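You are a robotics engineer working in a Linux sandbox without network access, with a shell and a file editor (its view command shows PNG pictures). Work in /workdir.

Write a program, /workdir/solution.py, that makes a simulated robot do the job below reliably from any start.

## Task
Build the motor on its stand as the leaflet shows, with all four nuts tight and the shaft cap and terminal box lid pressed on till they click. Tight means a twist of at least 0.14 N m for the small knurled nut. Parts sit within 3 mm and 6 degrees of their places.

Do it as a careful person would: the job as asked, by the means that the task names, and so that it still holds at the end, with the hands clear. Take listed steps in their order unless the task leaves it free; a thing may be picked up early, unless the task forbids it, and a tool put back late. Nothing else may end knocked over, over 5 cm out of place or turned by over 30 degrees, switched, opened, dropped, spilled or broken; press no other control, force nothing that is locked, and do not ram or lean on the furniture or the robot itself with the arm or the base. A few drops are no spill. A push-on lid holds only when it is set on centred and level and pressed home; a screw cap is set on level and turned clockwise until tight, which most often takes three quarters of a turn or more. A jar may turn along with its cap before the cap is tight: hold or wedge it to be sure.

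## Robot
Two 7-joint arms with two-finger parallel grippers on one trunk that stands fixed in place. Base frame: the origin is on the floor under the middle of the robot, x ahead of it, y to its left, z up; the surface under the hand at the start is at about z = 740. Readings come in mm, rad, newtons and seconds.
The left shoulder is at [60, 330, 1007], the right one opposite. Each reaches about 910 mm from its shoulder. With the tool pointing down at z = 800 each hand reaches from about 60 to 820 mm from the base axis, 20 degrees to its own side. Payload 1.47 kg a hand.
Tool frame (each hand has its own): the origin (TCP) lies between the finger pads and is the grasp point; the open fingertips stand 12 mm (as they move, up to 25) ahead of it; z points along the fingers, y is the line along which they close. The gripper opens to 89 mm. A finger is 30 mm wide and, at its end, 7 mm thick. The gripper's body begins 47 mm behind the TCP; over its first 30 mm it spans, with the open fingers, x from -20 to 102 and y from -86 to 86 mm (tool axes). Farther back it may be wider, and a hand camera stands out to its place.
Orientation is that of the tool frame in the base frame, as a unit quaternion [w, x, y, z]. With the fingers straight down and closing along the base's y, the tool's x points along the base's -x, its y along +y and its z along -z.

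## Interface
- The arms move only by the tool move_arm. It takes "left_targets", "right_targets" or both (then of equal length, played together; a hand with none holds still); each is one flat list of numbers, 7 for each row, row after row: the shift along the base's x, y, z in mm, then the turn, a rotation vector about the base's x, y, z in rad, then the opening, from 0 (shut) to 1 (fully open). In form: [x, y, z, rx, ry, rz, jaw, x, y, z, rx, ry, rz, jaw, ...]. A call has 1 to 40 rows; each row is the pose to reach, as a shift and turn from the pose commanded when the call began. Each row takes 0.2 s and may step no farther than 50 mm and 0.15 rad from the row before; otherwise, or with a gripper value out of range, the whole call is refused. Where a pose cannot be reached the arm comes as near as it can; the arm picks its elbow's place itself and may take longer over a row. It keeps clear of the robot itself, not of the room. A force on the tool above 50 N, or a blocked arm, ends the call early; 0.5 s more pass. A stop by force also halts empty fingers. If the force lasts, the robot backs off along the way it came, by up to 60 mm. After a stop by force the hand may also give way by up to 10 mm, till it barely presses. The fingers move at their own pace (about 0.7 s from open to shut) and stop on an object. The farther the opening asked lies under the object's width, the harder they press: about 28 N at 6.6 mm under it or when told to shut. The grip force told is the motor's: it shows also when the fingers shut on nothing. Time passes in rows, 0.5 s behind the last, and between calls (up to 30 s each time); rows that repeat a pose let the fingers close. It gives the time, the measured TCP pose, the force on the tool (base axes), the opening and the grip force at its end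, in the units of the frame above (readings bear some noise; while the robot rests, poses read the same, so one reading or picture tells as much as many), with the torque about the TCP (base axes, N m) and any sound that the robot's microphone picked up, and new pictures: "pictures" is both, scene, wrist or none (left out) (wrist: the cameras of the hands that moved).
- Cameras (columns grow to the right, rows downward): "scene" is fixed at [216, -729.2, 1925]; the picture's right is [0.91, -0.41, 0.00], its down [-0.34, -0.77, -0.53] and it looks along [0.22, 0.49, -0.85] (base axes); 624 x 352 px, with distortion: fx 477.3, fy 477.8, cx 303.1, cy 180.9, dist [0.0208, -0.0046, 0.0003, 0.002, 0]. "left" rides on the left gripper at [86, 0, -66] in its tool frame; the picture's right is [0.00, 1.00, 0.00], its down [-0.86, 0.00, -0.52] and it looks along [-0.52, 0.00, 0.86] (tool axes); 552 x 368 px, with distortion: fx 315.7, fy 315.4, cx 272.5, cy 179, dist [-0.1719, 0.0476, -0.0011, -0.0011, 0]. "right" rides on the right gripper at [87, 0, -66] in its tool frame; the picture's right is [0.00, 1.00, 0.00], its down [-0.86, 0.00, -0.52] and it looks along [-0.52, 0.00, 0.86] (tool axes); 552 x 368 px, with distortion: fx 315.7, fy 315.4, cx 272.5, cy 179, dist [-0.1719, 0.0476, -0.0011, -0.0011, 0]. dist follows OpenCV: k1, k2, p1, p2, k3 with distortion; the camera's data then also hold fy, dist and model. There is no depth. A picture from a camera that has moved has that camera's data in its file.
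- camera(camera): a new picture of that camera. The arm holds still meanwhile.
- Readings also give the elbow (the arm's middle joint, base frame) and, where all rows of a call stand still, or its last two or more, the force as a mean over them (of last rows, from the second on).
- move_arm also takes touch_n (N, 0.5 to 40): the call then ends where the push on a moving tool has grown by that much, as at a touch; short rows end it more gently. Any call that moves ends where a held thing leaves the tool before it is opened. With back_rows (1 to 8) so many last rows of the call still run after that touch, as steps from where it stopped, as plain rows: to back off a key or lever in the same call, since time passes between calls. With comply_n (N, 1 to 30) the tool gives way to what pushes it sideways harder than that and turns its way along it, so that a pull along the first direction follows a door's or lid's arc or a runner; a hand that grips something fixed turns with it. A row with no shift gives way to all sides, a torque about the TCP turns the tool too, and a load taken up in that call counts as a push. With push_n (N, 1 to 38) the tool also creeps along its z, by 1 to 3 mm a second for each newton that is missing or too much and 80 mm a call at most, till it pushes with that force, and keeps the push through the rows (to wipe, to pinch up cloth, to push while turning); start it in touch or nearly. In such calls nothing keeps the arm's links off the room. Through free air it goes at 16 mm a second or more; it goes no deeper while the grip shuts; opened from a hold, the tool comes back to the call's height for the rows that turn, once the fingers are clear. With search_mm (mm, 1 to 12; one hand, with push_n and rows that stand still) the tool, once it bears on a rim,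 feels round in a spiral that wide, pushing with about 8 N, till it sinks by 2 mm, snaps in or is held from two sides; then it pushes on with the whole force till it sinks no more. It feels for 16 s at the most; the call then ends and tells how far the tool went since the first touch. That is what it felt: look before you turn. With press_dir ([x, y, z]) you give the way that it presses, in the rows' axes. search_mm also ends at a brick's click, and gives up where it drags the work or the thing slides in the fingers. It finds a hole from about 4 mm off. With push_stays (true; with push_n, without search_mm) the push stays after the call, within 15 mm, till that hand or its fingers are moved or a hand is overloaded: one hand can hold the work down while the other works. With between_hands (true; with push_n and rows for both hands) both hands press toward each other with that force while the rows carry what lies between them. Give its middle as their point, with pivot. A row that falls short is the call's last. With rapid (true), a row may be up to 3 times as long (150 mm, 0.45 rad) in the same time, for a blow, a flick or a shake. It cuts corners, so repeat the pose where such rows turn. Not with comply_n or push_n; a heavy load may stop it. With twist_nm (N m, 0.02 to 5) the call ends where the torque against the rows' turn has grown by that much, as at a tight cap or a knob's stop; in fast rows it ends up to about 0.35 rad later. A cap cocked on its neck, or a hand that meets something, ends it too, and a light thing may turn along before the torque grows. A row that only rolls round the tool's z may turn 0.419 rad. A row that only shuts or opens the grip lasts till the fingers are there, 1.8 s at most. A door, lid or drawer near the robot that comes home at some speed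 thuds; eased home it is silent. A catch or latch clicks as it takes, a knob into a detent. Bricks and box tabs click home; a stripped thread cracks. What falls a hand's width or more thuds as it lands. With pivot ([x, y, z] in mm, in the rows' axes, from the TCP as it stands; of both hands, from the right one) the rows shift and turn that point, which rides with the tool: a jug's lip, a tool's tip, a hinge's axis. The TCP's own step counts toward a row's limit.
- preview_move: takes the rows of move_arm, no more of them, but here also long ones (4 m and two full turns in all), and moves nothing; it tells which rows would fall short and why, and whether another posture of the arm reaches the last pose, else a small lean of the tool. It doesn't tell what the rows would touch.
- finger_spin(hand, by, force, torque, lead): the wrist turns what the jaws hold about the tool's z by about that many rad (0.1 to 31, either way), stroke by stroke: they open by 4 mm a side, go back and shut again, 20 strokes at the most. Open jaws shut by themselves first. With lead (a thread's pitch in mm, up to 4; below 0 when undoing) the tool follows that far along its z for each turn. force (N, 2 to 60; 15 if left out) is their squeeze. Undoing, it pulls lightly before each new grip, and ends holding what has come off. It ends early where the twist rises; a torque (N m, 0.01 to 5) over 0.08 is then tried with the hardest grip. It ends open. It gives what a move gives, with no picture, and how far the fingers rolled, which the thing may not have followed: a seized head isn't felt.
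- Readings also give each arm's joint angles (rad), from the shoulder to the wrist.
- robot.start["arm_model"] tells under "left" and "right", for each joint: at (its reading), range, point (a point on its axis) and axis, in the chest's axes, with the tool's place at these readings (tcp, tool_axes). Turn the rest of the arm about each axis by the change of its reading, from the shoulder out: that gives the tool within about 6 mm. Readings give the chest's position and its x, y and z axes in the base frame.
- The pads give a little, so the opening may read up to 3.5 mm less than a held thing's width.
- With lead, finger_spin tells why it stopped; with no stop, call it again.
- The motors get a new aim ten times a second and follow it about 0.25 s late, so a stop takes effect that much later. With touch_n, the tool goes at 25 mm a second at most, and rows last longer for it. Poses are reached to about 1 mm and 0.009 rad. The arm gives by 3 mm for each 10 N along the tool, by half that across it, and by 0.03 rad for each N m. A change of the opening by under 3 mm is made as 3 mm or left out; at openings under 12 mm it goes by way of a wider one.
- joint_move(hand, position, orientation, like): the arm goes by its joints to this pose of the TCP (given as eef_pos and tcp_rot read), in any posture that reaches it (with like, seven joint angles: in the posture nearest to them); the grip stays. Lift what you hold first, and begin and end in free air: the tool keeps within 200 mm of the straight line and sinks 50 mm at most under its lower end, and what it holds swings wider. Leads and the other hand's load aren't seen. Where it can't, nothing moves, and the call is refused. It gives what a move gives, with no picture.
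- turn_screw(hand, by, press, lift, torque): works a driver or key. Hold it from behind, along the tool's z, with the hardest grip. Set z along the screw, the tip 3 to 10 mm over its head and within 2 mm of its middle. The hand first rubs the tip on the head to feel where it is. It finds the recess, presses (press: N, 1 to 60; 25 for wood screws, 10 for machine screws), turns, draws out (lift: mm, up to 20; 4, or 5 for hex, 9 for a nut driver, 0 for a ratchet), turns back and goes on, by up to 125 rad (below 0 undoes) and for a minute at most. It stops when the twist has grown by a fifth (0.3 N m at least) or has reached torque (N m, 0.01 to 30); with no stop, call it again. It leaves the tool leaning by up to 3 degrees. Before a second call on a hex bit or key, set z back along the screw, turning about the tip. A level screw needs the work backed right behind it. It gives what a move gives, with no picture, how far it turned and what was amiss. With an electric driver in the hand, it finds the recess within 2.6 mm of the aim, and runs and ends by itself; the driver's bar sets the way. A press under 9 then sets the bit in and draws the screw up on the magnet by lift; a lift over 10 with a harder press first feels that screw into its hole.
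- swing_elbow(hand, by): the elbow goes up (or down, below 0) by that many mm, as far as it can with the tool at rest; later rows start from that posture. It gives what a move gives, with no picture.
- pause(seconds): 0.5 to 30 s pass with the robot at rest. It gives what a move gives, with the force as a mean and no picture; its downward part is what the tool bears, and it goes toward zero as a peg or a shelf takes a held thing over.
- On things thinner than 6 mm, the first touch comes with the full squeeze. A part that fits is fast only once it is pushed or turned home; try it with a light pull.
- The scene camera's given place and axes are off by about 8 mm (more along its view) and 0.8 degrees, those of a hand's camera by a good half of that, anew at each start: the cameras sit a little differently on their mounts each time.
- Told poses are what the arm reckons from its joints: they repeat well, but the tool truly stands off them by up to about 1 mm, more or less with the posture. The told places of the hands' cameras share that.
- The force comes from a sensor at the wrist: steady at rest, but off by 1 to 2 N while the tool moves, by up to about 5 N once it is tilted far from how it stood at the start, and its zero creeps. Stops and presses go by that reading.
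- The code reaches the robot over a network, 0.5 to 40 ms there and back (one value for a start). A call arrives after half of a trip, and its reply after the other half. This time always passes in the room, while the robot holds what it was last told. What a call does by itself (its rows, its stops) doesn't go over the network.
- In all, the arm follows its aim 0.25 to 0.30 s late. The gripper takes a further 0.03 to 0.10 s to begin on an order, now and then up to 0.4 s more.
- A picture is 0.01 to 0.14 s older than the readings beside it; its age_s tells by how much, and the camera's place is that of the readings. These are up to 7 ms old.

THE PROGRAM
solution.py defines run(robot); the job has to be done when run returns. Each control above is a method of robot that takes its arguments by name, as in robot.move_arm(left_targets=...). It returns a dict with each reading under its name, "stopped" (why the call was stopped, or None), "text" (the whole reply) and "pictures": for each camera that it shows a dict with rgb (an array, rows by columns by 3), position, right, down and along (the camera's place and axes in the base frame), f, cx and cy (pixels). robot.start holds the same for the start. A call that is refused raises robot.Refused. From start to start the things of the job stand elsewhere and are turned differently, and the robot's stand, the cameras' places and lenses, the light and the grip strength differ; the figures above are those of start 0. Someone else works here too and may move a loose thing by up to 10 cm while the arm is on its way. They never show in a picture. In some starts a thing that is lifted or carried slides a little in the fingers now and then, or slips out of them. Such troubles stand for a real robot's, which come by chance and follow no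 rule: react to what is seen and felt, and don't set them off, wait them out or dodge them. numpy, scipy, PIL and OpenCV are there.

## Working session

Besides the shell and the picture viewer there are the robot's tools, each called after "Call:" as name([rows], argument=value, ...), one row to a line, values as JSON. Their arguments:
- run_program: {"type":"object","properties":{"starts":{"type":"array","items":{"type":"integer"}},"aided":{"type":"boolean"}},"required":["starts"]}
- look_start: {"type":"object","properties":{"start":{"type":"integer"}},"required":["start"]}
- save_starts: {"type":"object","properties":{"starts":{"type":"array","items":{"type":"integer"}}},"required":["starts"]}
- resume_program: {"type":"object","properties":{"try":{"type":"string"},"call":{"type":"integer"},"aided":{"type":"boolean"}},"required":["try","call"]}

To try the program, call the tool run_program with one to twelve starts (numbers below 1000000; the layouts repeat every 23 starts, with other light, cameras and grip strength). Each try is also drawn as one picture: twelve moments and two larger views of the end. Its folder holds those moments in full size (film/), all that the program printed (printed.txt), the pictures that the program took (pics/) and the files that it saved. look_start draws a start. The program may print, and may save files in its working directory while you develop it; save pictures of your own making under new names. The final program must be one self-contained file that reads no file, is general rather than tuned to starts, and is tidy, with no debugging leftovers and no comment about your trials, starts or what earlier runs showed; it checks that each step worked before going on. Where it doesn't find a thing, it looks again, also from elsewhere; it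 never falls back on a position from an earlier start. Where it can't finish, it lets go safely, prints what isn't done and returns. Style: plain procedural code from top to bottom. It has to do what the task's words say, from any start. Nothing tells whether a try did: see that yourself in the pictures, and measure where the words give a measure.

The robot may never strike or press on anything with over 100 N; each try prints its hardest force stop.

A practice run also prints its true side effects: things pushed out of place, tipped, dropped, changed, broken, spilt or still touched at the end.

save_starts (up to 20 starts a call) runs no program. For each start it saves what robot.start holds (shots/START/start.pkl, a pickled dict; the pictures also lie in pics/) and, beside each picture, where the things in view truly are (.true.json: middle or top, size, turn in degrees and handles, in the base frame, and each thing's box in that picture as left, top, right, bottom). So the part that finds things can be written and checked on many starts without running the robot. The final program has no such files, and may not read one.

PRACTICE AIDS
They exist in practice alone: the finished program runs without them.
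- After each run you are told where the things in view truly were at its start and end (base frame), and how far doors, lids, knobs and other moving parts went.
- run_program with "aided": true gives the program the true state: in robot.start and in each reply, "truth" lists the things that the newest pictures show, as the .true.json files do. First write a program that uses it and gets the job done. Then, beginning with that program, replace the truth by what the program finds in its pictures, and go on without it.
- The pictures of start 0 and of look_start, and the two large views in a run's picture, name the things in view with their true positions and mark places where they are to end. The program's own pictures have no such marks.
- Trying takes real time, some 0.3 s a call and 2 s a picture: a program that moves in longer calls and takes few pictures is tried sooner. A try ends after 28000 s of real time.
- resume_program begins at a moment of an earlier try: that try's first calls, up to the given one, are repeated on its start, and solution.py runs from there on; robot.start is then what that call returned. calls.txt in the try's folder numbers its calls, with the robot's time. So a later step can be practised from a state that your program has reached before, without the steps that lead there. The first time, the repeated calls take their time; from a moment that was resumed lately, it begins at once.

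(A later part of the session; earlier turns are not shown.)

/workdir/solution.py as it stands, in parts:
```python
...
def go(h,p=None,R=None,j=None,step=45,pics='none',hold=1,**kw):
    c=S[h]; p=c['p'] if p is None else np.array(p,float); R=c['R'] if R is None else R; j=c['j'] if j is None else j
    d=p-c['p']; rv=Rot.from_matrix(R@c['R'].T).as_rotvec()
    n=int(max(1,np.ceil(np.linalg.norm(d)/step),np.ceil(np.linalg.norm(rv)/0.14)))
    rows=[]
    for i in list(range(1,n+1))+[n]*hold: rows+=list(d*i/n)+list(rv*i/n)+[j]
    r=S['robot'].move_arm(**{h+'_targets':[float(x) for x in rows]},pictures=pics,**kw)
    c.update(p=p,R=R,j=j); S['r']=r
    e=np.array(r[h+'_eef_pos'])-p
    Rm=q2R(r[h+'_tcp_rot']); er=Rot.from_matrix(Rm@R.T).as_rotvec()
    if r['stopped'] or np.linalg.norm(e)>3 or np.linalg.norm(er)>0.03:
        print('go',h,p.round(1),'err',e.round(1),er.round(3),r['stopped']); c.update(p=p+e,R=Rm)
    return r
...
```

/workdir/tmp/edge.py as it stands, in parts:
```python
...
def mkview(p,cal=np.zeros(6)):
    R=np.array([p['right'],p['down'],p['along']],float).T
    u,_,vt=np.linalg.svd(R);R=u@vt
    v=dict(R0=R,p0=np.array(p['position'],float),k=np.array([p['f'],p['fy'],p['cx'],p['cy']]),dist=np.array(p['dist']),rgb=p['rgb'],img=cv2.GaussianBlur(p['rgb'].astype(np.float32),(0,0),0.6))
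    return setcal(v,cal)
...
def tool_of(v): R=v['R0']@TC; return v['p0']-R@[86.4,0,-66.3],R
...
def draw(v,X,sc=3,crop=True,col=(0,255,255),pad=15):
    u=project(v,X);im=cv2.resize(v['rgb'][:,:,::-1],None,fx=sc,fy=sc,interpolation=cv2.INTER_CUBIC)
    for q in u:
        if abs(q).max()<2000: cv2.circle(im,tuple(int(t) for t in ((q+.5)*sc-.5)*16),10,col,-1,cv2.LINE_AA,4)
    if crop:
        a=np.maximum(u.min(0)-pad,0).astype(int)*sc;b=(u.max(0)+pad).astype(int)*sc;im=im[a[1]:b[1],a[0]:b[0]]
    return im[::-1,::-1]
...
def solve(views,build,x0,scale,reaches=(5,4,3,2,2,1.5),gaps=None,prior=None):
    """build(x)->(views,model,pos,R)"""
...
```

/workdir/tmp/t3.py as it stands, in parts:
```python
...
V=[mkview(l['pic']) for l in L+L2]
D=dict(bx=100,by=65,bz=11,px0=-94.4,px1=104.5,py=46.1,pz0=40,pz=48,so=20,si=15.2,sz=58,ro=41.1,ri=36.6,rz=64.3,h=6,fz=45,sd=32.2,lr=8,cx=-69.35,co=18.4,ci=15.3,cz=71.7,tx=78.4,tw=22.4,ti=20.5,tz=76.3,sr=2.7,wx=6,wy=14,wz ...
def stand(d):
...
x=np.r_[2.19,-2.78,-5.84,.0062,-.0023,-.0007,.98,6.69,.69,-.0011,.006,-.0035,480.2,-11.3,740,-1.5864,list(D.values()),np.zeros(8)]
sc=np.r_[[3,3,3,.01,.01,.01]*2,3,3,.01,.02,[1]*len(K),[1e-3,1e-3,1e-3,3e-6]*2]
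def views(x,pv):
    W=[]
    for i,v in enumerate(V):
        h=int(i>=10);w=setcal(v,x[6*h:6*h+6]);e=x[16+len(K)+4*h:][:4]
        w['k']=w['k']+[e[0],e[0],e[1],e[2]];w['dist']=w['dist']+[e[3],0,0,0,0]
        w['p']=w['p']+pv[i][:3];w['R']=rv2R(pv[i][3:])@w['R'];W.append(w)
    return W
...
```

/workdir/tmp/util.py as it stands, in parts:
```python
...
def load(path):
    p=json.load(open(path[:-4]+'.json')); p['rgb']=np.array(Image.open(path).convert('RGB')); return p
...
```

View /workdir/tmp/a.png

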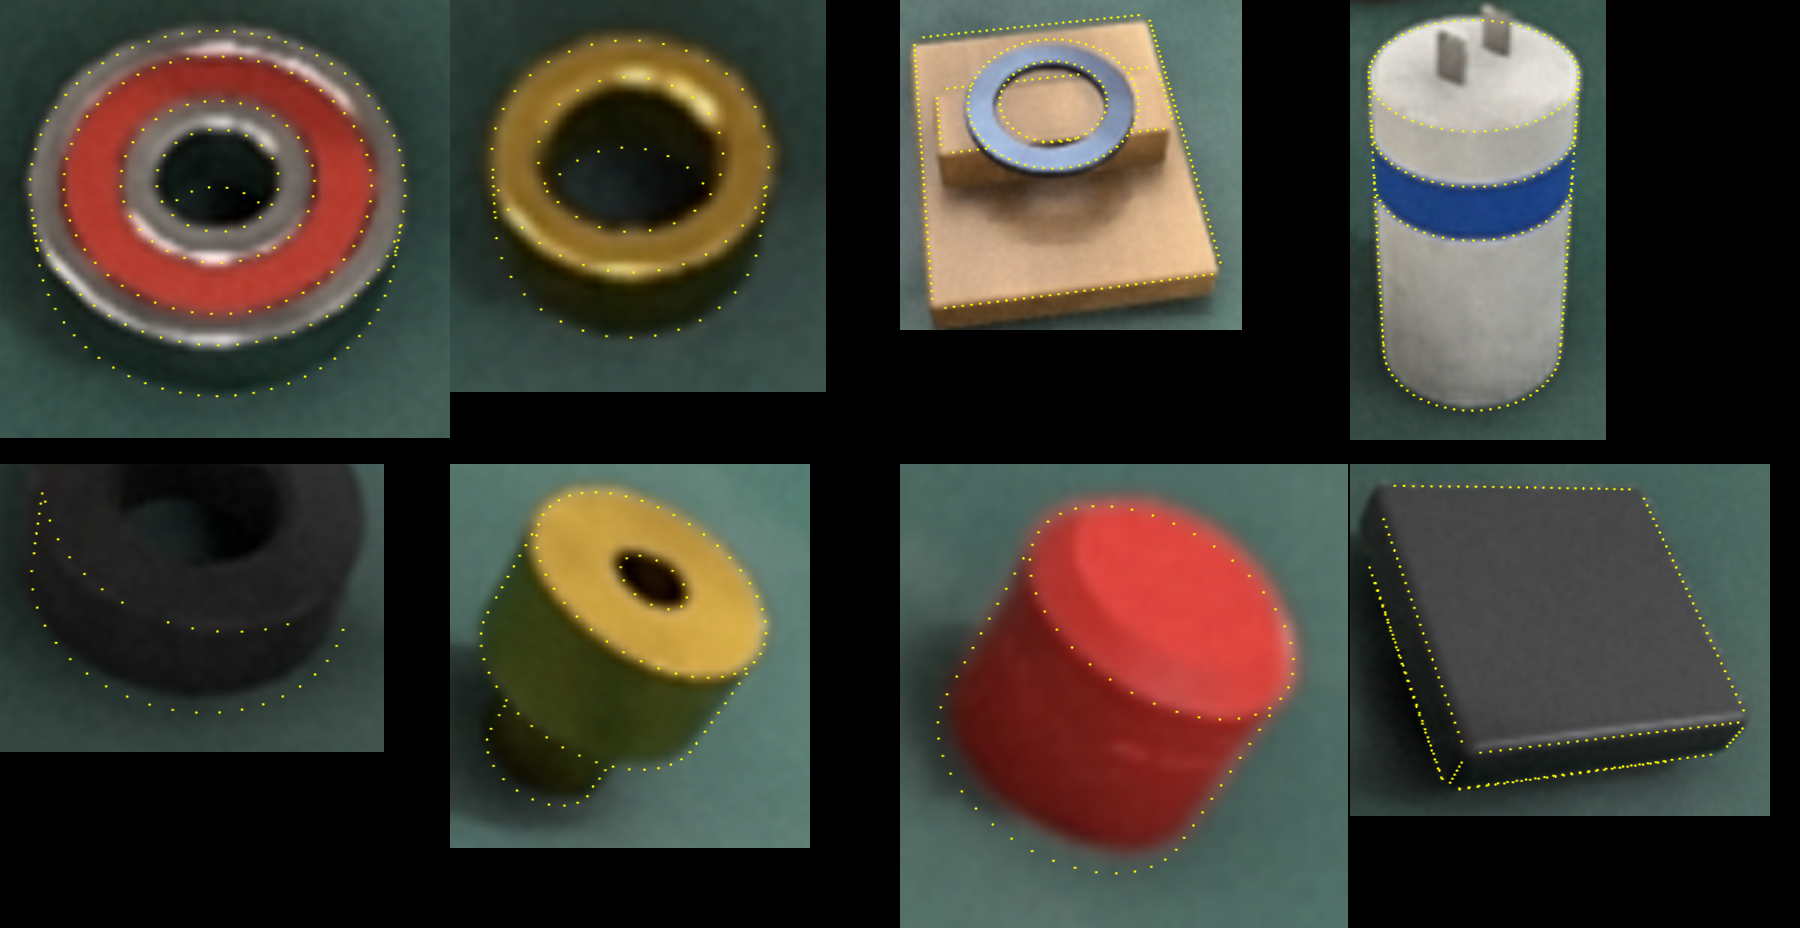

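View /workdir/tmp/b.png

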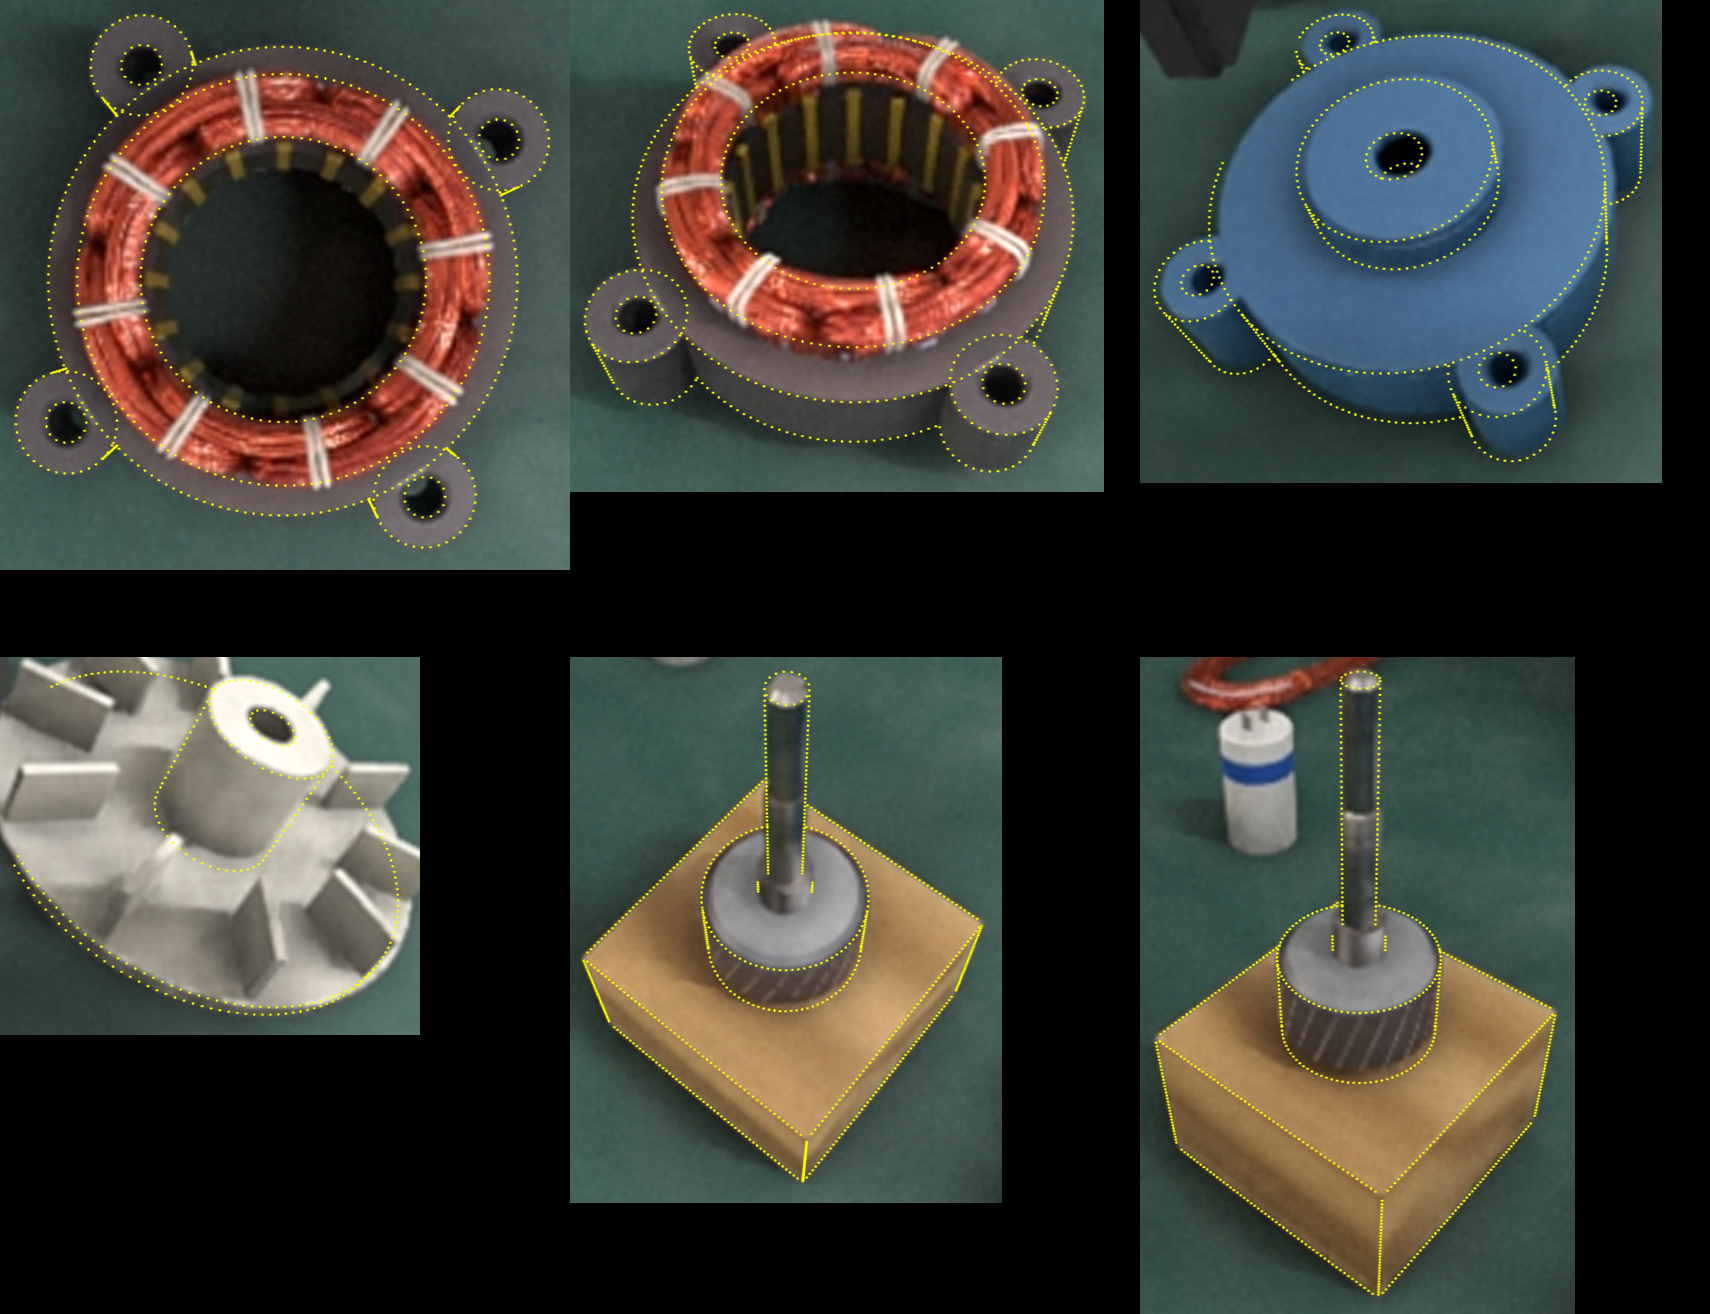

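```bash
mkdir -p /workdir/src; cd /workdir/src; cat > 10_geometry.py <<'E'
# ---------------------------------------------------------------- geometry

def unit(v):
    return v / (np.linalg.norm(v, axis=-1, keepdims=True) + 1e-12)


def turn(vector):
    return Rotation.from_rotvec(vector).as_matrix()


def turn_vector(R):
    return Rotation.from_matrix(R).as_rotvec()


def rz(degrees):
    return turn([0, 0, np.radians(degrees)])


def heading(v):
    return np.degrees(np.arctan2(v[1], v[0]))


def wrap(angle, period=360.0):
    return (angle + period / 2) % period - period / 2


def lean_of(R):
    """Angle between a frame's z and the vertical, in degrees."""
    return np.degrees(np.arccos(np.clip(R[2, 2], -1, 1)))


def tool_axes(yaw, pitch):
    """Fingers down at pitch 0; a positive pitch swings them away from the camera's side."""
    return rz(yaw) @ turn([0, -np.radians(pitch), 0]) @ np.diag([-1.0, 1.0, -1.0])


def compose(a, b):
    """A pose is (place, axes). This is b, given in the frame a."""
    return a[0] + a[1] @ b[0], a[1] @ b[1]


def invert(a):
    return -a[1].T @ a[0], a[1].T


def upright(x, y, z, yaw=0.0):
    return np.array([x, y, z], float), rz(yaw)


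def tube(inner, outer, low, high, edges="tbis", x=0.0, y=0.0):
    """Solid of a model. Edges that show: top, bottom, inner top, sides."""
    return "tube", edges, (x, y, inner, outer, low, high)


def box(x0, x1, y0, y1, low, high, edges="tbs"):
    return "box", edges, (x0, x1, y0, y1, low, high)


def outline(model, eye):
    """Points and tangents along a model's edges, as seen from eye (model frame)."""
    points, tangents = [np.zeros((0, 3))], [np.zeros((0, 3))]

    def circle(x, y, r, z):
        a = np.linspace(0, 2 * np.pi, int(np.clip(4.5 * r, 20, 120)), endpoint=False)
        points.append(np.c_[x + r * np.cos(a), y + r * np.sin(a), z + 0 * a])
        tangents.append(np.c_[-np.sin(a), np.cos(a), 0 * a])

    def line(a, b):
        a, b = np.array(a), np.array(b)
        length = np.linalg.norm(b - a)
        end = min(2 / length, 0.33)
        t = np.linspace(end, 1 - end, int(np.clip(length / 1.6, 2, 70)))[:, None]
        points.append(a + (b - a) * t)
        tangents.append((b - a) / length + 0 * t)

    for kind, edges, size in model:
        if kind == "tube":
            x, y, inner, outer, low, high = size
            for letter, r, z in (("t", outer, high), ("b", outer, low), ("i", inner, high)):
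                if letter in edges and r > 0:
                    circle(x, y, r, z)
            if "s" in edges:
                toward = np.arctan2(eye[1] - y, eye[0] - x)
                side = np.arccos(min(1, outer / (np.hypot(eye[0] - x, eye[1] - y) + 1e-6)))
                for a in (toward - side, toward + side):
                    at = x + outer * np.cos(a), y + outer * np.sin(a)
                    line((*at, low), (*at, high))
        else:
            x0, x1, y0, y1, low, high = size
            corners = (x0, y0), (x1, y0), (x1, y1), (x0, y1)
            for a, b in zip(corners, corners[1:] + corners[:1]):
                for letter, one, two in (("t", (*a, high), (*b, high)), ("b", (*a, low), (*b, low)),
                                         ("s", (*a, low), (*a, high))):
                    if letter in edges:
                        line(one, two)
    return np.vstack(points), np.vstack(tangents)


def hidden(model, pose, points, eye, slack=0.15):
    """Which points a model at this pose hides from the eye (base frame)."""
    start = (points - pose[0]) @ pose[1]
    way = (eye - pose[0]) @ pose[1] - start
    way[abs(way) < 1e-9] = 1e-9
    hit = np.zeros(len(points), bool)
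    for kind, _, size in model:
        if kind == "tube":
            x, y, inner, outer, low, high = size
            a, b = (low - 0.01 - start[:, 2]) / way[:, 2], (high - slack - start[:, 2]) / way[:, 2]
            enter, leave = np.maximum(np.minimum(a, b), 0), np.minimum(np.maximum(a, b), 1)
            q, d = start[:, :2] - (x, y), way[:, :2]
            nearest = np.clip(-(q * d).sum(1) / (d * d).sum(1), enter, np.maximum(leave, enter))
            r = [np.linalg.norm(q + d * t[:, None], axis=1) for t in (nearest, enter, leave)]
            hit |= (leave > enter) & (r[0] < outer - slack) & ((np.maximum(r[1], r[2]) > inner + slack) | (inner == 0))
        else:
            a, b = (np.add(size[0::2], slack) - start) / way, (np.subtract(size[1::2], slack) - start) / way
            hit |= np.maximum(np.minimum(a, b).max(1), 0) < np.minimum(np.maximum(a, b).min(1), 1)
    return hit


E
cd ../tmp; cat > t5.py <<'E'
# refit stand with the outer size pinned, and fit the finger outline
import re
s=open('t3.py').read()
s=s.replace("[1]*len(K)","[1e-3 if k in('bx','by','px1') else 1 for k in K]").replace("px1=104.5","px1=104.2").replace("3,3,.01,.02","3,3,.01,.02")
exec(s)
E
python3 t5.py | head -2; python3 t4.py | grep -v ^med; python3 - <<'E'
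from edge import *
L=pickle.load(open('../runs/006_start10/log.pkl','rb'))
x,_=pickle.load(open('x7.pkl','rb'))
ims=[]
for i in (0,2,3):
    v=mkview(L[i]['pic'],x[:6]);tp,tR=tool_of(v);gap=L[i]['gap']
    tip=12+np.sqrt(55**2-(gap/2-8.98)**2)-42.04
    m=[box(-15,15,gap/2,gap/2+7,tip-40,tip),box(-15,15,-gap/2-7,-gap/2,tip-40,tip)]
    P,T,_,_=outline(m,(v['p']-tp)@tR,step=2)
    v['rgb']=(255*(v['rgb']/255.)**0.5).astype(np.uint8)
    im=draw(v,P@tR.T+tp,3,False)[:480]
    ims.append(im[:,150:1500] if i==3 else im[:,400:1300] if i==0 else im[:,630:1080])
cv2.imwrite('a.png',np.vstack([np.hstack(ims[:2]),ims[2]]))
E
```

```text
0.237754966602348
[  2.2895  -2.7422  -5.3227   0.007   -0.0028   0.0009   1.4144   7.5831   0.8843   0.0001   0.0012   0.0024 479.7974 -11.2749 740.      -1.588 ] {'bx': 100.0, 'by': 65.0, 'bz': 11.01, 'px0': -94.29, 'px1': 104.2, 'py': 46.12, 'pz0': 40.4, 'pz': 47.99, 'so': 19.99, 'si': 15.12, 'sz': 57.93, 'ro': 41.06, 'ri': 36.49, 'rz': 64.16, 'h': 6.0, 'fz': 45.0, 'sd': 32.09, 'lr': 8.03, 'cx': -69.25, 'co': 18.33, 'ci': 15.23, 'cz': 71.37, 'tx': 78.31, 'tw': 22.29, 'ti': 20.48, 'tz': 76.2, 'sr': 2.71, 'wx': 6.0, 'wy': 14.0, 'wz': 62.0} [-0. -0. -0.  0. -0.  0. -0. -0.]
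bearing [342.7 280.2] -0.0 {'ro': 15.01, 'ri': 4.92, 'a': 7.67, 'b': 12.6, 'h': 8.74}
spacer [319.7 185.5] 0.0 {'ro': 8.38, 'ri': 5.59, 'h': 7.92}
washer [312.5  97.3] -81.7 {'ro': 14.53, 'ri': 9.52, 'h': 20.28, 'a': 30.0, 'b': 24.0, 'c': 8.03, 'd': 6.79, 'e': 20.0, 'g': 18.19}
capac [662.9 280.2] -0.0 {'ro': 15.16, 'h': 55.36, 'a': 36.26, 'b': 45.97}
seal [ 414.  -261.9] 0.0 {'ro': 10.31, 'ri': 5.02, 'h': 8.42}
nut [ 441.9 -316.5] 0.0 {'ro': 10.31, 'ri': 3.0, 'h': 21.91, 'a': 11.11, 'rc': 5.35}
cap [ 558.9 -420.3] -0.0 {'ro': 9.02, 'h': 14.5}
lid [603.5 -62.8] -75.0 {'w': 22.42, 'h': 15.2, 'a': 4.95, 'wi': 20.1}
stator [469.8 342.4] -81.7 {'ro': 41.28, 'z0': 12.6, 'z1': 32.38, 'sd': 32.23, 'lr': 9.09, 'hr': 3.5, 'co': 34.93, 'ci': 23.81}
shield [330.6 -18.7] -28.7 {'ro': 40.81, 'z1': 25.68, 'sd': 31.9, 'lr': 8.99, 'hr': 3.43, 'br': 19.28, 'bz': 36.25, 'ri': 5.5, 'lz': 25.11}
fan [ 586.9 -203.4] -0.0 {'ro': 39.9, 'z1': 3.82, 'hr': 10.89, 'ri': 3.99, 'h': 25.06}
rotor [522.2 184.2] -109.8 {'ro': 21.43, 'z1': 76.35, 'w': 40.11, 'bz': 50.14, 'sr': 4.15, 'cr': 6.86, 'cz': 85.0}
```

View /workdir/tmp/a.png

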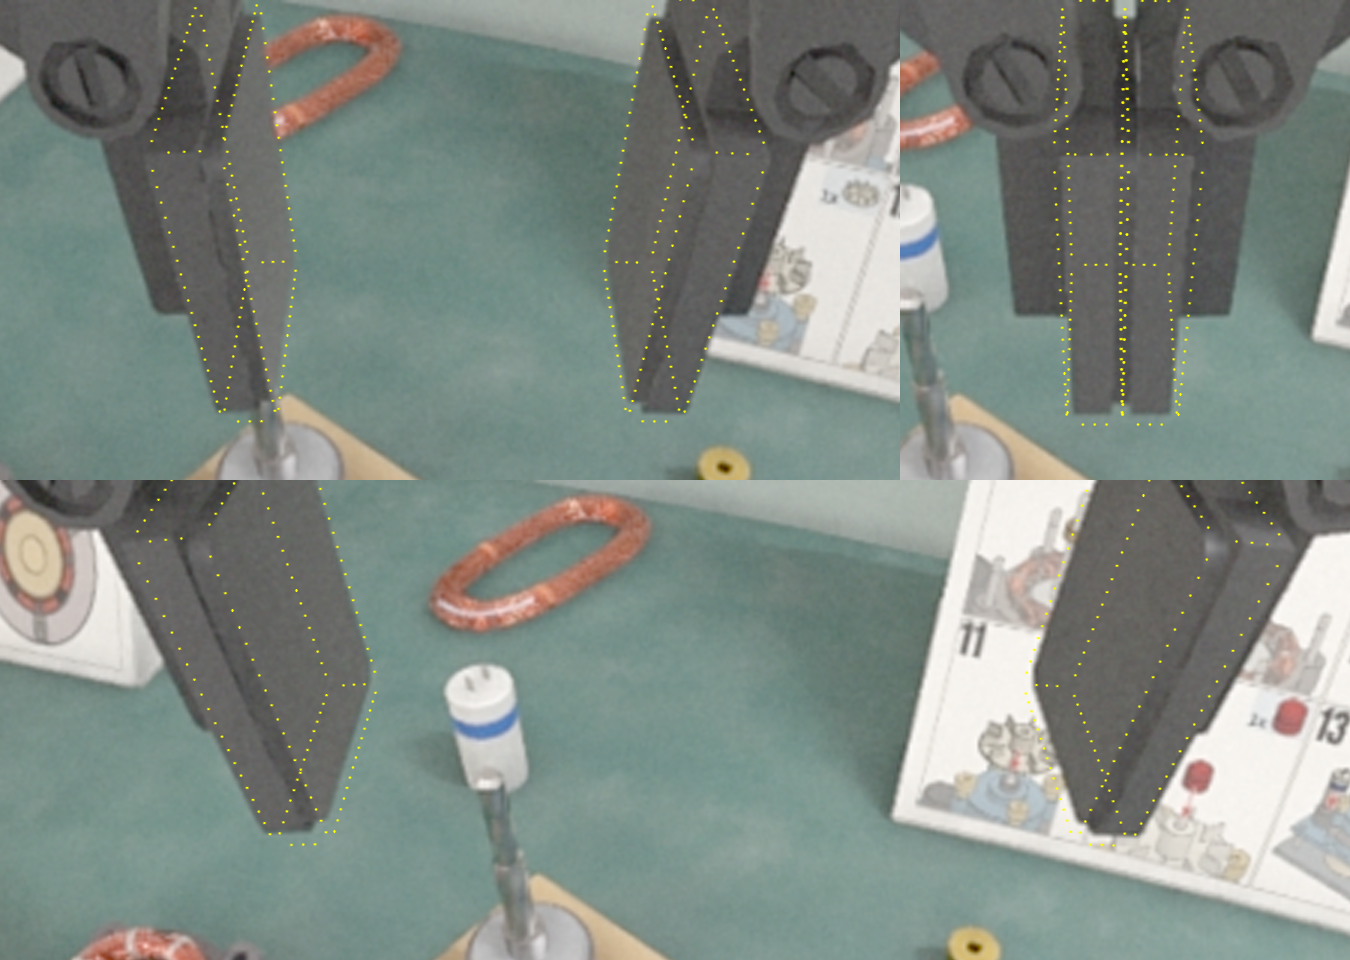

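```bash
cd /workdir/src; cat > 00_head.py <<'E'
"""Builds the fan motor on its stand in the order of the leaflet.

The hand cameras find the parts and are calibrated on the stand. Each part is measured
where it lies, again in the fingers, set in by touch, and checked before the next one.
Lengths are in mm and angles in degrees; a part's frame has its origin under its middle.
"""
import cv2
import numpy as np
from scipy import ndimage
from scipy.spatial.transform import Rotation

E
cat > 20_models.py <<'E'
# ---------------------------------------------------------------- the things of the job

TABLE = 740.0
STUDS = [(32.1, 32.1), (-32.1, -32.1), (32.1, -32.1), (-32.1, 32.1)]
CUP_X, BOX_X = -69.25, 78.3

MODEL = {
    "stand": [box(-100, 100, -65, 65, 0, 11, "t"), box(-94.3, 104.2, -46.1, 46.1, 40.4, 48, "tb"),
              tube(15.15, 20, 48, 58, "ti"), tube(36.5, 41.05, 48, 64.1, "ti"),
              tube(15.25, 18.35, 48, 71.4, x=CUP_X), box(56, 100.6, -22.3, 22.3, 48, 76.2),
              box(57.8, 98.8, -20.5, 20.5, 76.1, 76.2, "t")]
             + [tube(0, 8, 48, 64.1, "t", x, y) for x, y in STUDS]
             + [tube(0, 2.7, 64.1, 117, "s", x, y) for x, y in STUDS],
    "washer": [tube(9.5, 14.4, 0, 2, "ti")],
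    "washer rest": [box(-30, 30, -24, 24, 0, 8, "t"), box(-6.8, 6.8, -20, 20, 8, 18, "t")],
    "bearing": [tube(4.95, 15, 0, 8.9, "ti"), tube(7.7, 12.6, 8.89, 8.9, "ti")],
    "stator": [tube(22.5, 41.2, 12.3, 32.2, "tbs"), tube(23.8, 34.9, 32.2, 40, "ti"), tube(25, 33.5, 40, 43, ""),
               tube(25, 34, 0, 12.3, "")] + [tube(3.5, 9.05, 12.3, 32.2, "tbis", x, y) for x, y in STUDS],
    "rotor": [tube(0, 5, 0, 41, ""), tube(0, 21.4, 41, 67.3, "tbs"), tube(0, 6.85, 67.3, 76, "s"),
              tube(0, 4.9, 76, 106, "s"), tube(0, 4.05, 106, 145, "s")],
    "rotor holder": [box(-40.1, 40.1, -40.1, 40.1, 0, 50)],
    "spacer": [tube(5.55, 8.4, 0, 8, "tis")],
    "shield": [tube(0, 40.9, 0, 25, "tbs"), tube(5.5, 19.25, 25, 35.3)]
              + [tube(3.45, 9, 0, 24.8, "tbis", x, y) for x, y in STUDS],
    "nut": [tube(3, 10.3, 10.3, 21), tube(0, 5.35, 0, 10.3, "")],
    "seal": [tube(5, 10.35, 0, 8)],
    "fan": [tube(0, 39.5, 0, 3, "t"), tube(4, 10.9, 3, 24.2, "tis")],
    "cap": [tube(0, 9, 0, 13.3, "tbs"), tube(0, 7.4, 13.3, 15, "t")],
    "lid": [box(-22.6, 22.6, -22.6, 22.6, 6, 15.5), box(-20, 20, -20, 20, 0, 6, "")],
    "capacitor": [tube(0, 15.1, 0, 55.2, "tbs"), tube(0, 15.1, 36.2, 46, "tb"), tube(0, 7, 55.2, 63, "")],
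}

E
cat > 30_motion.py <<'E'
# ---------------------------------------------------------------- moving the hands

FULL_GAP = 88.8
SIDE = {"left": 1, "right": -1}
CAMERA_PLACE = np.array([86.45, 0.0, -66.3])
CAMERA_AXES = Rotation.from_matrix([[0, -0.856, -0.517], [1, 0, 0], [0, -0.517, 0.856]]).as_matrix()

state = {}
hands = {}


class Trouble(Exception):
    """A step didn't work out."""


def tip_reach(gap):
    """How far the fingertips stand ahead of the TCP: they swing on 55 mm links."""
    return np.sqrt(55.0 ** 2 - (gap / 2 - 9.0) ** 2) - 30.0


def read(reply):
    """Takes over a reply's readings. The told aim is kept unless the hand has left it."""
    for name, hand in hands.items():
        if name + "_eef_pos" not in reply:
            continue
        w, x, y, z = reply[name + "_tcp_rot"]
        hand["R"] = Rotation.from_quat([x, y, z, w]).as_matrix()
        hand["told"] = np.array(reply[name + "_eef_pos"], float)
        hand["p"] = hand["told"] + hand["offset"]
        hand["gap"] = reply[name + "_finger_gap"]
        hand["force"] = np.array(reply[name + "_force"], float)
        hand["joints"] = np.array(reply[name + "_joint angles"], float)
        hand["elbow"] = np.array(reply[name + "_elbow"], float)
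        if np.linalg.norm(turn_vector(hand["R"] @ hand["aim"].T)) > 0.014:
            hand["aim"] = hand["R"]
            hand["yaw"] += wrap(heading(-hand["R"][:, 0]) - hand["yaw"])
            hand["pitch"] = np.degrees(np.arcsin(-hand["R"][2, 0]))
    return reply


def call(control, **arguments):
    return read(getattr(state["robot"], control)(**arguments))


def move(name, way=(), gap=None, step=40.0, rest=0, **options):
    """Moves through the poses (place, yaw, pitch) of way; rest rows stand still at the end."""
    hand = hands[name]
    if gap is not None:
        hand["jaw"] = float(np.clip(gap / FULL_GAP, 0, 1))
    poses, last = [], np.r_[hand["p"], hand["yaw"], hand["pitch"]]
    for place, yaw, pitch in way:
        goal = np.r_[hand["p"] + np.round(place - hand["p"]), yaw, pitch]
        count = max(np.linalg.norm((goal - last)[:3]) / step, np.linalg.norm((goal - last)[3:]) / 7.5, 1)
        poses += list(np.linspace(last, goal, int(np.ceil(count)) + 1)[1:])
        last = goal
    poses += [last] * (rest if way else max(rest, 1))
    origin = hand["p"]
    while poses:
        count = min(40, sum(abs(pose[3] - hand["yaw"]) + abs(pose[4] - hand["pitch"]) < 170 for pose in poses[:40]))
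        batch, poses = poses[:count], poses[count:]
        rows = [np.r_[pose[:3] - origin, turn_vector(tool_axes(*pose[3:]) @ hand["aim"].T) * bool(way), hand["jaw"]]
                for pose in batch]
        origin = batch[-1][:3]
        if way:
            hand.update(yaw=batch[-1][3], pitch=batch[-1][4], aim=tool_axes(*batch[-1][3:]))
        reply = call("move_arm", **{name + "_targets": np.concatenate(rows).tolist()}, **options)
        if reply["stopped"] or np.linalg.norm(hand["p"] - origin) > 25:
            break
    return reply


def shift(name, by, **options):
    hand = hands[name]
    return move(name, [(hand["p"] + by, hand["yaw"], hand["pitch"])], **options)


E
cat > 40_vision.py <<'E'
# ---------------------------------------------------------------- pictures and model fitting

def make_view(picture, name):
    """A picture with its camera; a hand camera's view also holds the pose of the tool."""
    axes = Rotation.from_matrix(np.transpose([picture[key] for key in ("right", "down", "along")])).as_matrix()
    view = dict(name=name, told=(np.array(picture["position"], float), axes), rgb=picture["rgb"],
                image=cv2.GaussianBlur(picture["rgb"].astype(np.float32), (0, 0), 0.6),
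                lens=np.array([picture["f"], picture.get("fy", picture["f"]), picture["cx"], picture["cy"]]),
                dist=np.array(picture.get("dist", np.zeros(5)), float))
    if name in hands:
        hand = hands[name]
        view.update(tool=compose(view["told"], invert((CAMERA_PLACE, CAMERA_AXES))), gap=hand["gap"])
        hand["offset"] = view["tool"][0] - hand["told"]
        hand["p"] = view["tool"][0]
    return view


def snap(name):
    return make_view(state["robot"].camera(camera=name)["pictures"][name], name)


def camera_of(view):
    if view["name"] not in hands:
        return view["told"]
    return compose(view["told"], hands[view["name"]]["mount"])


def project(view, points):
    """Pixels of points; those out of sight get far-off pixels."""
    place, axes = camera_of(view)
    c = (points - place) @ axes
    depth = np.maximum(c[..., 2], 1e-3)
    x, y = c[..., 0] / depth, c[..., 1] / depth
    r = np.minimum(x * x + y * y, 2.0)
    k1, k2, p1, p2, k3 = view["dist"]
    g = 1 + r * (k1 + r * (k2 + r * k3))
    xy = np.stack([x * g + 2 * p1 * x * y + p2 * (r + 2 * x * x), y * g + p1 * (r + 2 * y * y) + 2 * p2 * x * y], -1)
    return np.clip(xy * view["lens"][:2] + view["lens"][2:], -3000, 3000)


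def in_picture(view, pixels, border=3):
    height, width = view["rgb"].shape[:2]
    return ((pixels >= border) & (pixels < (width - border - 1, height - border - 1))).all(-1)


def sample(image, pixels):
    grid = pixels.reshape(len(pixels), -1, 2).astype(np.float32)
    found = cv2.remap(image, grid, None, cv2.INTER_LINEAR, borderMode=cv2.BORDER_REPLICATE)
    return found.reshape(pixels.shape[:-1] + image.shape[2:])


def finger_model(gap, margin=0.0):
    tip, inner = tip_reach(gap), gap / 2 - margin
    solids = []
    for width, low, high in ((7, -70, tip), (15, -70, tip - 17), (32, -70, tip - 38)):
        for a, b in ((inner, inner + width + 2 * margin), (-inner - width - 2 * margin, -inner)):
            solids.append(box(-16 - margin, 16 + margin, a, b, low, high + margin, ""))
    return solids


def edges_in(view, model, pose, others=()):
    """The model's edge points that the view shows, with their pixels and picture normals."""
    eye = camera_of(view)[0]
    points, tangents = outline(model, (eye - pose[0]) @ pose[1])
    points, tangents = points @ pose[1].T + pose[0], tangents @ pose[1].T
    pixels = project(view, points)
    shown = in_picture(view, pixels) & ~hidden(model, pose, points, eye)
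    for other, other_pose in others:
        shown &= ~hidden(other, other_pose, points, eye)
    if "tool" in view:
        shown &= ~hidden(finger_model(view["gap"], 1.2), view["tool"], points, eye)
    along = unit(project(view, points[shown] + 0.1 * tangents[shown]) - pixels[shown])
    return points[shown], pixels[shown], along[:, ::-1] * (1, -1)


def edge_profiles(view, pixels, normals, reach):
    """Colour change along each normal, in half pixels from -reach to reach."""
    steps = np.arange(-reach - 0.5, reach + 0.51, 0.5)
    line = pixels[:, None] + normals[:, None] * steps[:, None]
    side = 0.8 * (normals[:, ::-1] * (1, -1))[:, None]
    colours = (sample(view["image"], line + side) + sample(view["image"], line - side)) / 2
    return steps[1:-1], np.linalg.norm(colours[:, 2:] - colours[:, :-2], axis=2)


def match_edges(view, points, pixels, normals, reach):
    """For each edge point: how far off the picture's edge lies, its weight, and pixels per mm."""
    steps, change = edge_profiles(view, pixels, normals, reach + 0.5)
    peak = (change[:, 1:-1] >= change[:, :-2]) & (change[:, 1:-1] > change[:, 2:])
    merit = np.sqrt(change[:, 1:-1]) * peak * np.exp(-(steps[1:-1] / reach) ** 2)
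    best, row = merit.argmax(1) + 1, np.arange(len(points))
    a, b, c = change[row, best - 1], change[row, best], change[row, best + 1]
    off = steps[best] + np.clip(0.25 * (a - c) / np.minimum(a - 2 * b + c, -1e-6), -0.25, 0.25)
    weight = np.clip((b - 2.5) / 10, 0, 1) * (merit.max(1) > 0)
    slope = np.stack([((project(view, points + 0.1 * e) - pixels) * normals).sum(1) * 10 for e in np.eye(3)], 1)
    return off, weight, slope


def robust_step(jacobian, off, weight, reach, drift):
    """Least squares with outliers weighted down; each unknown has a prior of 1 about -drift."""
    step = np.zeros(jacobian.shape[1])
    for _ in range(8):
        w = weight / (1 + ((off - jacobian @ step) / (reach / 4)) ** 2)
        step = np.linalg.solve(jacobian.T @ (jacobian * w[:, None]) + 2 * np.eye(len(step)),
                               jacobian.T @ (w * off) - 2 * drift)
    return step


def fit(views, model, pose, spread, others=(), frame=np.eye(3), pivot=0.0, reaches=(4, 3, 2, 2, 1.5)):
    """Moves a model onto the edges in the views. spread: how far it may be off, in mm along and
    degrees about the axes of frame. Gives the pose and the share of its edges that were found."""
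    spread = np.r_[spread[:3], np.radians(spread[3:])]
    drift, share = np.zeros(6), 0.0
    for reach in reaches:
        centre = pose[0] + pivot * pose[1][:, 2]
        rows = []
        for view in views:
            points, pixels, normals = edges_in(view, model, pose, others)
            if len(points):
                off, weight, slope = match_edges(view, points, pixels, normals, reach)
                rows.append(np.c_[slope @ frame, np.cross(points - centre, slope) @ frame, off, weight])
        if sum(map(len, rows)) < 12:
            return pose, 0.0
        rows = np.vstack(rows)
        step = robust_step(rows[:, :6] * spread, rows[:, 6], rows[:, 7], reach, drift)
        drift += step
        share = np.mean(rows[:, 7] * (abs(rows[:, 6] - rows[:, :6] @ (step * spread)) < 0.8))
        R = turn(frame @ (step * spread)[3:])
        pose = centre + R @ (pose[0] - centre) + frame @ (step * spread)[:3], R @ pose[1]
    return pose, share


def calibrate(name, views, stand, reaches=(8, 6, 4, 3, 2, 2, 1.5)):
    """Fits how a hand's camera sits on its mount, and the stand's pose with it."""
    hand = hands[name]
    spread = np.r_[5, 5, 5, np.radians([0.6, 0.6, 0.6]), 10, 10, 0.05, np.radians(5)]
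    drift = np.r_[hand["mount"][0], turn_vector(hand["mount"][1]), 0, 0, 0, 0] / spread
    for reach in reaches:
        rows = []
        for view in views:
            eye, axes = camera_of(view)
            points, pixels, normals = edges_in(view, MODEL["stand"], stand)
            off, weight, slope = match_edges(view, points, pixels, normals, reach)
            rows.append(np.c_[-slope @ view["told"][1], -np.cross(points - eye, slope) @ axes, slope,
                              np.cross(points - stand[0], slope)[:, 2], off, weight])
        rows = np.vstack(rows)
        step = robust_step(rows[:, :10] * spread, rows[:, 10], rows[:, 11], reach, drift)
        drift += step
        step *= spread
        hand["mount"] = hand["mount"][0] + step[:3], hand["mount"][1] @ turn(step[3:6])
        stand = stand[0] + step[6:9], turn([0, 0, step[9]]) @ stand[1]
    return stand, np.mean(rows[:, 11] * (abs(rows[:, 10]) < 0.8))


E
cat > dev.py <<'E'
# ---- development helpers
import pickle, os, time
np.set_printoptions(suppress=True, precision=2, linewidth=160)
CALLS=[0]; TRUTH={}
class Wrap:
    def __init__(s, robot): s.r=robot; s.start=robot.start; s.Refused=robot.Refused
    def __getattr__(s, k):
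        f=getattr(s.r,k)
        def g(**kw):
            r=f(**kw); CALLS[0]+=1
            if r.get('truth'): TRUTH['now']=r['truth']
            state['last']=r
            return r
        return g
def extra(r):
    keep=[l for l in r['text'].split('\n') if not any(k in l for k in('_eef_pos','_tcp_rot','_joint angles','_elbow','chest','_force:','_ft_torque','_finger_gap','joints allow','time_s'))]
    return ' | '.join(keep)
def note(tag,name,r=None):
    h=hands[name]; r=r or state['last']
    print(f"[{CALLS[0]}] {tag}: p {h['p']} tipz {h['p'][2]-tip_reach(h['gap'])-TABLE:.1f} yaw {h['yaw']:.0f} gap {h['gap']} F {h['force']} T {r.get(name+'_ft_torque')} stop {r['stopped']} {extra(r)}",flush=True)
def overlay(tag,view,items,sc=3,pad=12):
    im=cv2.resize(view['rgb'][:,:,::-1],None,fx=sc,fy=sc,interpolation=cv2.INTER_CUBIC);U=[]
    for k,(model,pose,others) in enumerate(items):
        u=edges_in(view,model,pose,others)[1];U.append(u)
        for q in u: cv2.circle(im,tuple(int(t) for t in ((q+.5)*sc-.5)*16),9,[(0,255,255),(255,0,255),(0,255,0)][k%3],-1,cv2.LINE_AA,4)
    os.makedirs('dbg',exist_ok=True);cv2.imwrite(f'dbg/{CALLS[0]:04d}_{tag}.jpg',im[::-1,::-1])
def checkpoint(tag):
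    pickle.dump(dict(hands=hands,state={k:v for k,v in state.items() if k not in('robot','last')},calls=CALLS[0]),open(f'ck_{tag}.pkl','wb'))
    print('CHECKPOINT',tag,CALLS[0],flush=True)
def restore(path):
    d=pickle.load(open(path,'rb'));hands.update(d['hands']);state.update(d['state']);CALLS[0]=d['calls']
E
cat > proto.py <<'E'
NAMES={'motor flange stand':'stand','preload washer':'washer','ball bearing':'bearing','fan motor stator':'stator','cage rotor':'rotor','brass spacer':'spacer','rear end shield':'shield','shaft seal':'seal','cooling fan':'fan','run capacitor':'capacitor','small knurled nut':'nut','terminal box lid':'lid','shaft cap':'cap'}
def mv(name,way=(),**k): return move(name,way,pictures='none',**k)
def travel(name,p,yaw,pitch=0,z=1000,**k):
    h=hands[name];z=max(z,p[2]);return mv(name,[(np.r_[h['p'][:2],max(z,h['p'][2])],h['yaw'],h['pitch']),(np.r_[p[:2],z],yaw,pitch),(p,yaw,pitch)],**k)
def view_pose(target,dist,yaw,pitch):
    R=tool_axes(yaw,pitch);return np.array(target)-R@(CAMERA_PLACE+CAMERA_AXES[:,2]*dist),yaw,pitch
def park(name): travel(name,np.array([380,SIDE[name]*430.,1050]),SIDE[name]*60)
def truth(kind):
    T=[t for t in TRUTH.get('now',[]) if NAMES.get(t['name'])==kind]
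    S=state['stand']
    for t in T:
        loc=(np.array(t['centre'])-S[0])@S[1]
        if abs(loc[0])<130 and abs(loc[1])<90: print('   truth',kind,'in stand frame',loc,'z',np.array(t['foot_top_z'])-740,'tilt',t['tilt'],'yaw',round(t['yaw']-heading(S[1][:,0]),1))
def setup(robot):
    for n in SIDE: hands[n]=dict(offset=np.zeros(3),aim=tool_axes(0,0),yaw=0.,pitch=0.,jaw=1.,mount=(np.zeros(3),np.eye(3)))
    read(robot.start)
    state['things']=[dict(kind=NAMES[t['name']],pose=upright(*t['centre'][:2],t['foot_top_z'][0],t['yaw'])) for t in robot.start['truth'] if t['name'] in NAMES]
    state['things'].append(dict(kind='lid',pose=upright(602,-62,740,-75)))
    S=state['things'][0]['pose'];S=(S[0]-S[1][:,0]*2.1,S[1]);state['placed']=[]
    for n,o in(('right','left'),('left','right')):
        park(o);V=[]
        for k,(yaw,pitch) in enumerate(((10,-20),(90,0),(180,0),(270,0))):
            w=view_pose(S[0]+[0,0,55],210,SIDE[n]*yaw,pitch)
            if k==0: travel(n,*w,rest=2)
            else: mv(n,[w],rest=2)
            V.append(snap(n))
        S,q=calibrate(n,V,S);print(n,S[0],heading(S[1][:,0]),q,hands[n]['mount'][0],np.degrees(turn_vector(hands[n]['mount'][1])),hands[n]['joints'])
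    state['stand']=S
def pick(name,kind,width,tipz,yaw,index=0,spare=8,squeeze=None):
    th=[t for t in state['things'] if t['kind']==kind][index];pose=th['pose'];h=hands[name]
    top=max(s[2][5] for s in MODEL[kind])
    p=pose[0]+[0,0,top+30+tip_reach(88)]
    travel(name,p,yaw,gap=88.8,rest=2);v=snap(name)
    sym=kind in('stator','shield','lid')
    pose,q=fit([v],MODEL[kind],pose,[3,3,0,0,0,3*sym],reaches=(6,5,4,3,2,1.5));print(kind,'at',pose[0],'was',th['pose'][0],'q',round(q,2));overlay(kind+'_lie',v,[(MODEL[kind],pose,())])
    if sym: yaw+=wrap(heading(pose[1][:,0])-yaw,90)
    p=pose[0]+[0,0,tipz+tip_reach(width)]
    mv(name,[(np.r_[p[:2],h['p'][2]],yaw,0)],gap=min(88.8,width+spare),rest=1)
    mv(name,[(p,yaw,0)],touch_n=6);note('down',name)
    mv(name,gap=0 if squeeze is None else width-squeeze,rest=2);note('grip',name)
    h['held']=compose(invert((h['p'],h['R'])),pose);h['kind']=kind
    if kind=='rotor': shift(name,[0,0,50],pictures='none',step=10)
    return pose
def blockers():
    return [(MODEL[k],compose(state['stand'],p)) for k,p in state['placed']]
def hover(name,goal,z,yaw,spread=(1.5,.5,1.5,0,2,0),fitshaft=False):
    h=hands[name];kind=h['kind'];S=state['stand']
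    def tcp(z):
        R=tool_axes(yaw,0);return compose(state['stand'],upright(*goal,z))[0]-R@h['held'][0]
    travel(name,tcp(z),yaw,z=max(960,TABLE+195+h['held'][0][2]),rest=2);v=snap(name)
    p0=compose(v['tool'],h['held'])
    pose,q=fit([v],MODEL[kind],p0,spread,frame=v['tool'][1],pivot=h['held'][0][2]-20)
    held=compose(invert(v['tool']),pose)
    oth=blockers()+[(MODEL[kind],pose)]
    S,qs=fit([v],MODEL['stand'],S,[1,1,0,0,0,.5],oth)
    print(kind,'held',held[0],'was',h['held'][0],'lean',round(lean_of(pose[1]),2),'q',round(q,2),'stand',S[0],round(heading(S[1][:,0]),2),round(qs,2))
    overlay(kind+'_hover',v,[(MODEL[kind],pose,()),(MODEL['stand'],S,oth)])
    h['held']=held;state['stand']=S
    if kind in('stator','shield','lid'): yaw+=wrap(heading(S[1][:,0])-heading(pose[1][:,0]),90)
    p=tcp(z)
    if fitshaft:
        tip,q=fit([v],[tube(0,4.05,106,145,'s'),tube(0,3,145,146,'t')],compose(S,upright(0,0,state['rotor_z'])),[1.5,1.5,0,0,0,0],[(MODEL[kind],pose)])
        print('shaft',(tip[0]-S[0])@S[1],q);overlay(kind+'_shaft',v,[(MODEL['rotor'],tip,())]);p=p+np.r_[(tip[0]-S[0])[:2],0]
    mv(name,[(p,yaw,0)],rest=1);print('  residual',h['p']-p)
def bottom(name): h=hands[name];return round(compose((h['p'],h['R']),h['held'])[0][2]-TABLE,1)
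def lower(name,z,touch=5,**k):
    r=shift(name,[0,0,z-bottom(name)],pictures='none',touch_n=touch,step=4,**k);note(f'lower part z {bottom(name)}',name);return r
def release(name,spare=6,up=60):
    h=hands[name];mv(name,gap=min(88.8,h['gap']+spare),rest=2);note('open',name);shift(name,[0,0,up],pictures='none',rest=2,step=20);v=snap(name);truth(h['kind'])
def run(robot):
    state['robot']=Wrap(robot)
    setup(robot);checkpoint('cal')
    L='left'
    pick(L,'washer',28.5,-1.5,189);hover(L,(0,0),75,179);lower(L,52);release(L,up=40);checkpoint('washer')
    pick(L,'bearing',30,4.5,60);hover(L,(0,0),72,89);lower(L,45);release(L,up=40);checkpoint('bearing')
    pick(L,'stator',82,15,8);hover(L,(0,0),125,89,spread=(1.5,.5,1.5,0,2,2));lower(L,48,touch=8);release(L,up=70);state['placed'].append(('stator',upright(0,0,52)));checkpoint('stator')
    pick(L,'rotor',8,115,60);hover(L,(0,0),103,89);lower(L,10,touch=8);release(L,up=60);checkpoint('rotor')
E
cat > ../tmp/mk.sh <<'E'
#!/bin/bash
cd /workdir/src; cat "$@" > /workdir/solution.py; python3 -m py_compile /workdir/solution.py
E
chmod +x ../tmp/mk.sh; ../tmp/mk.sh [0-4]*.py dev.py proto.py
```

```text
(no output)
```

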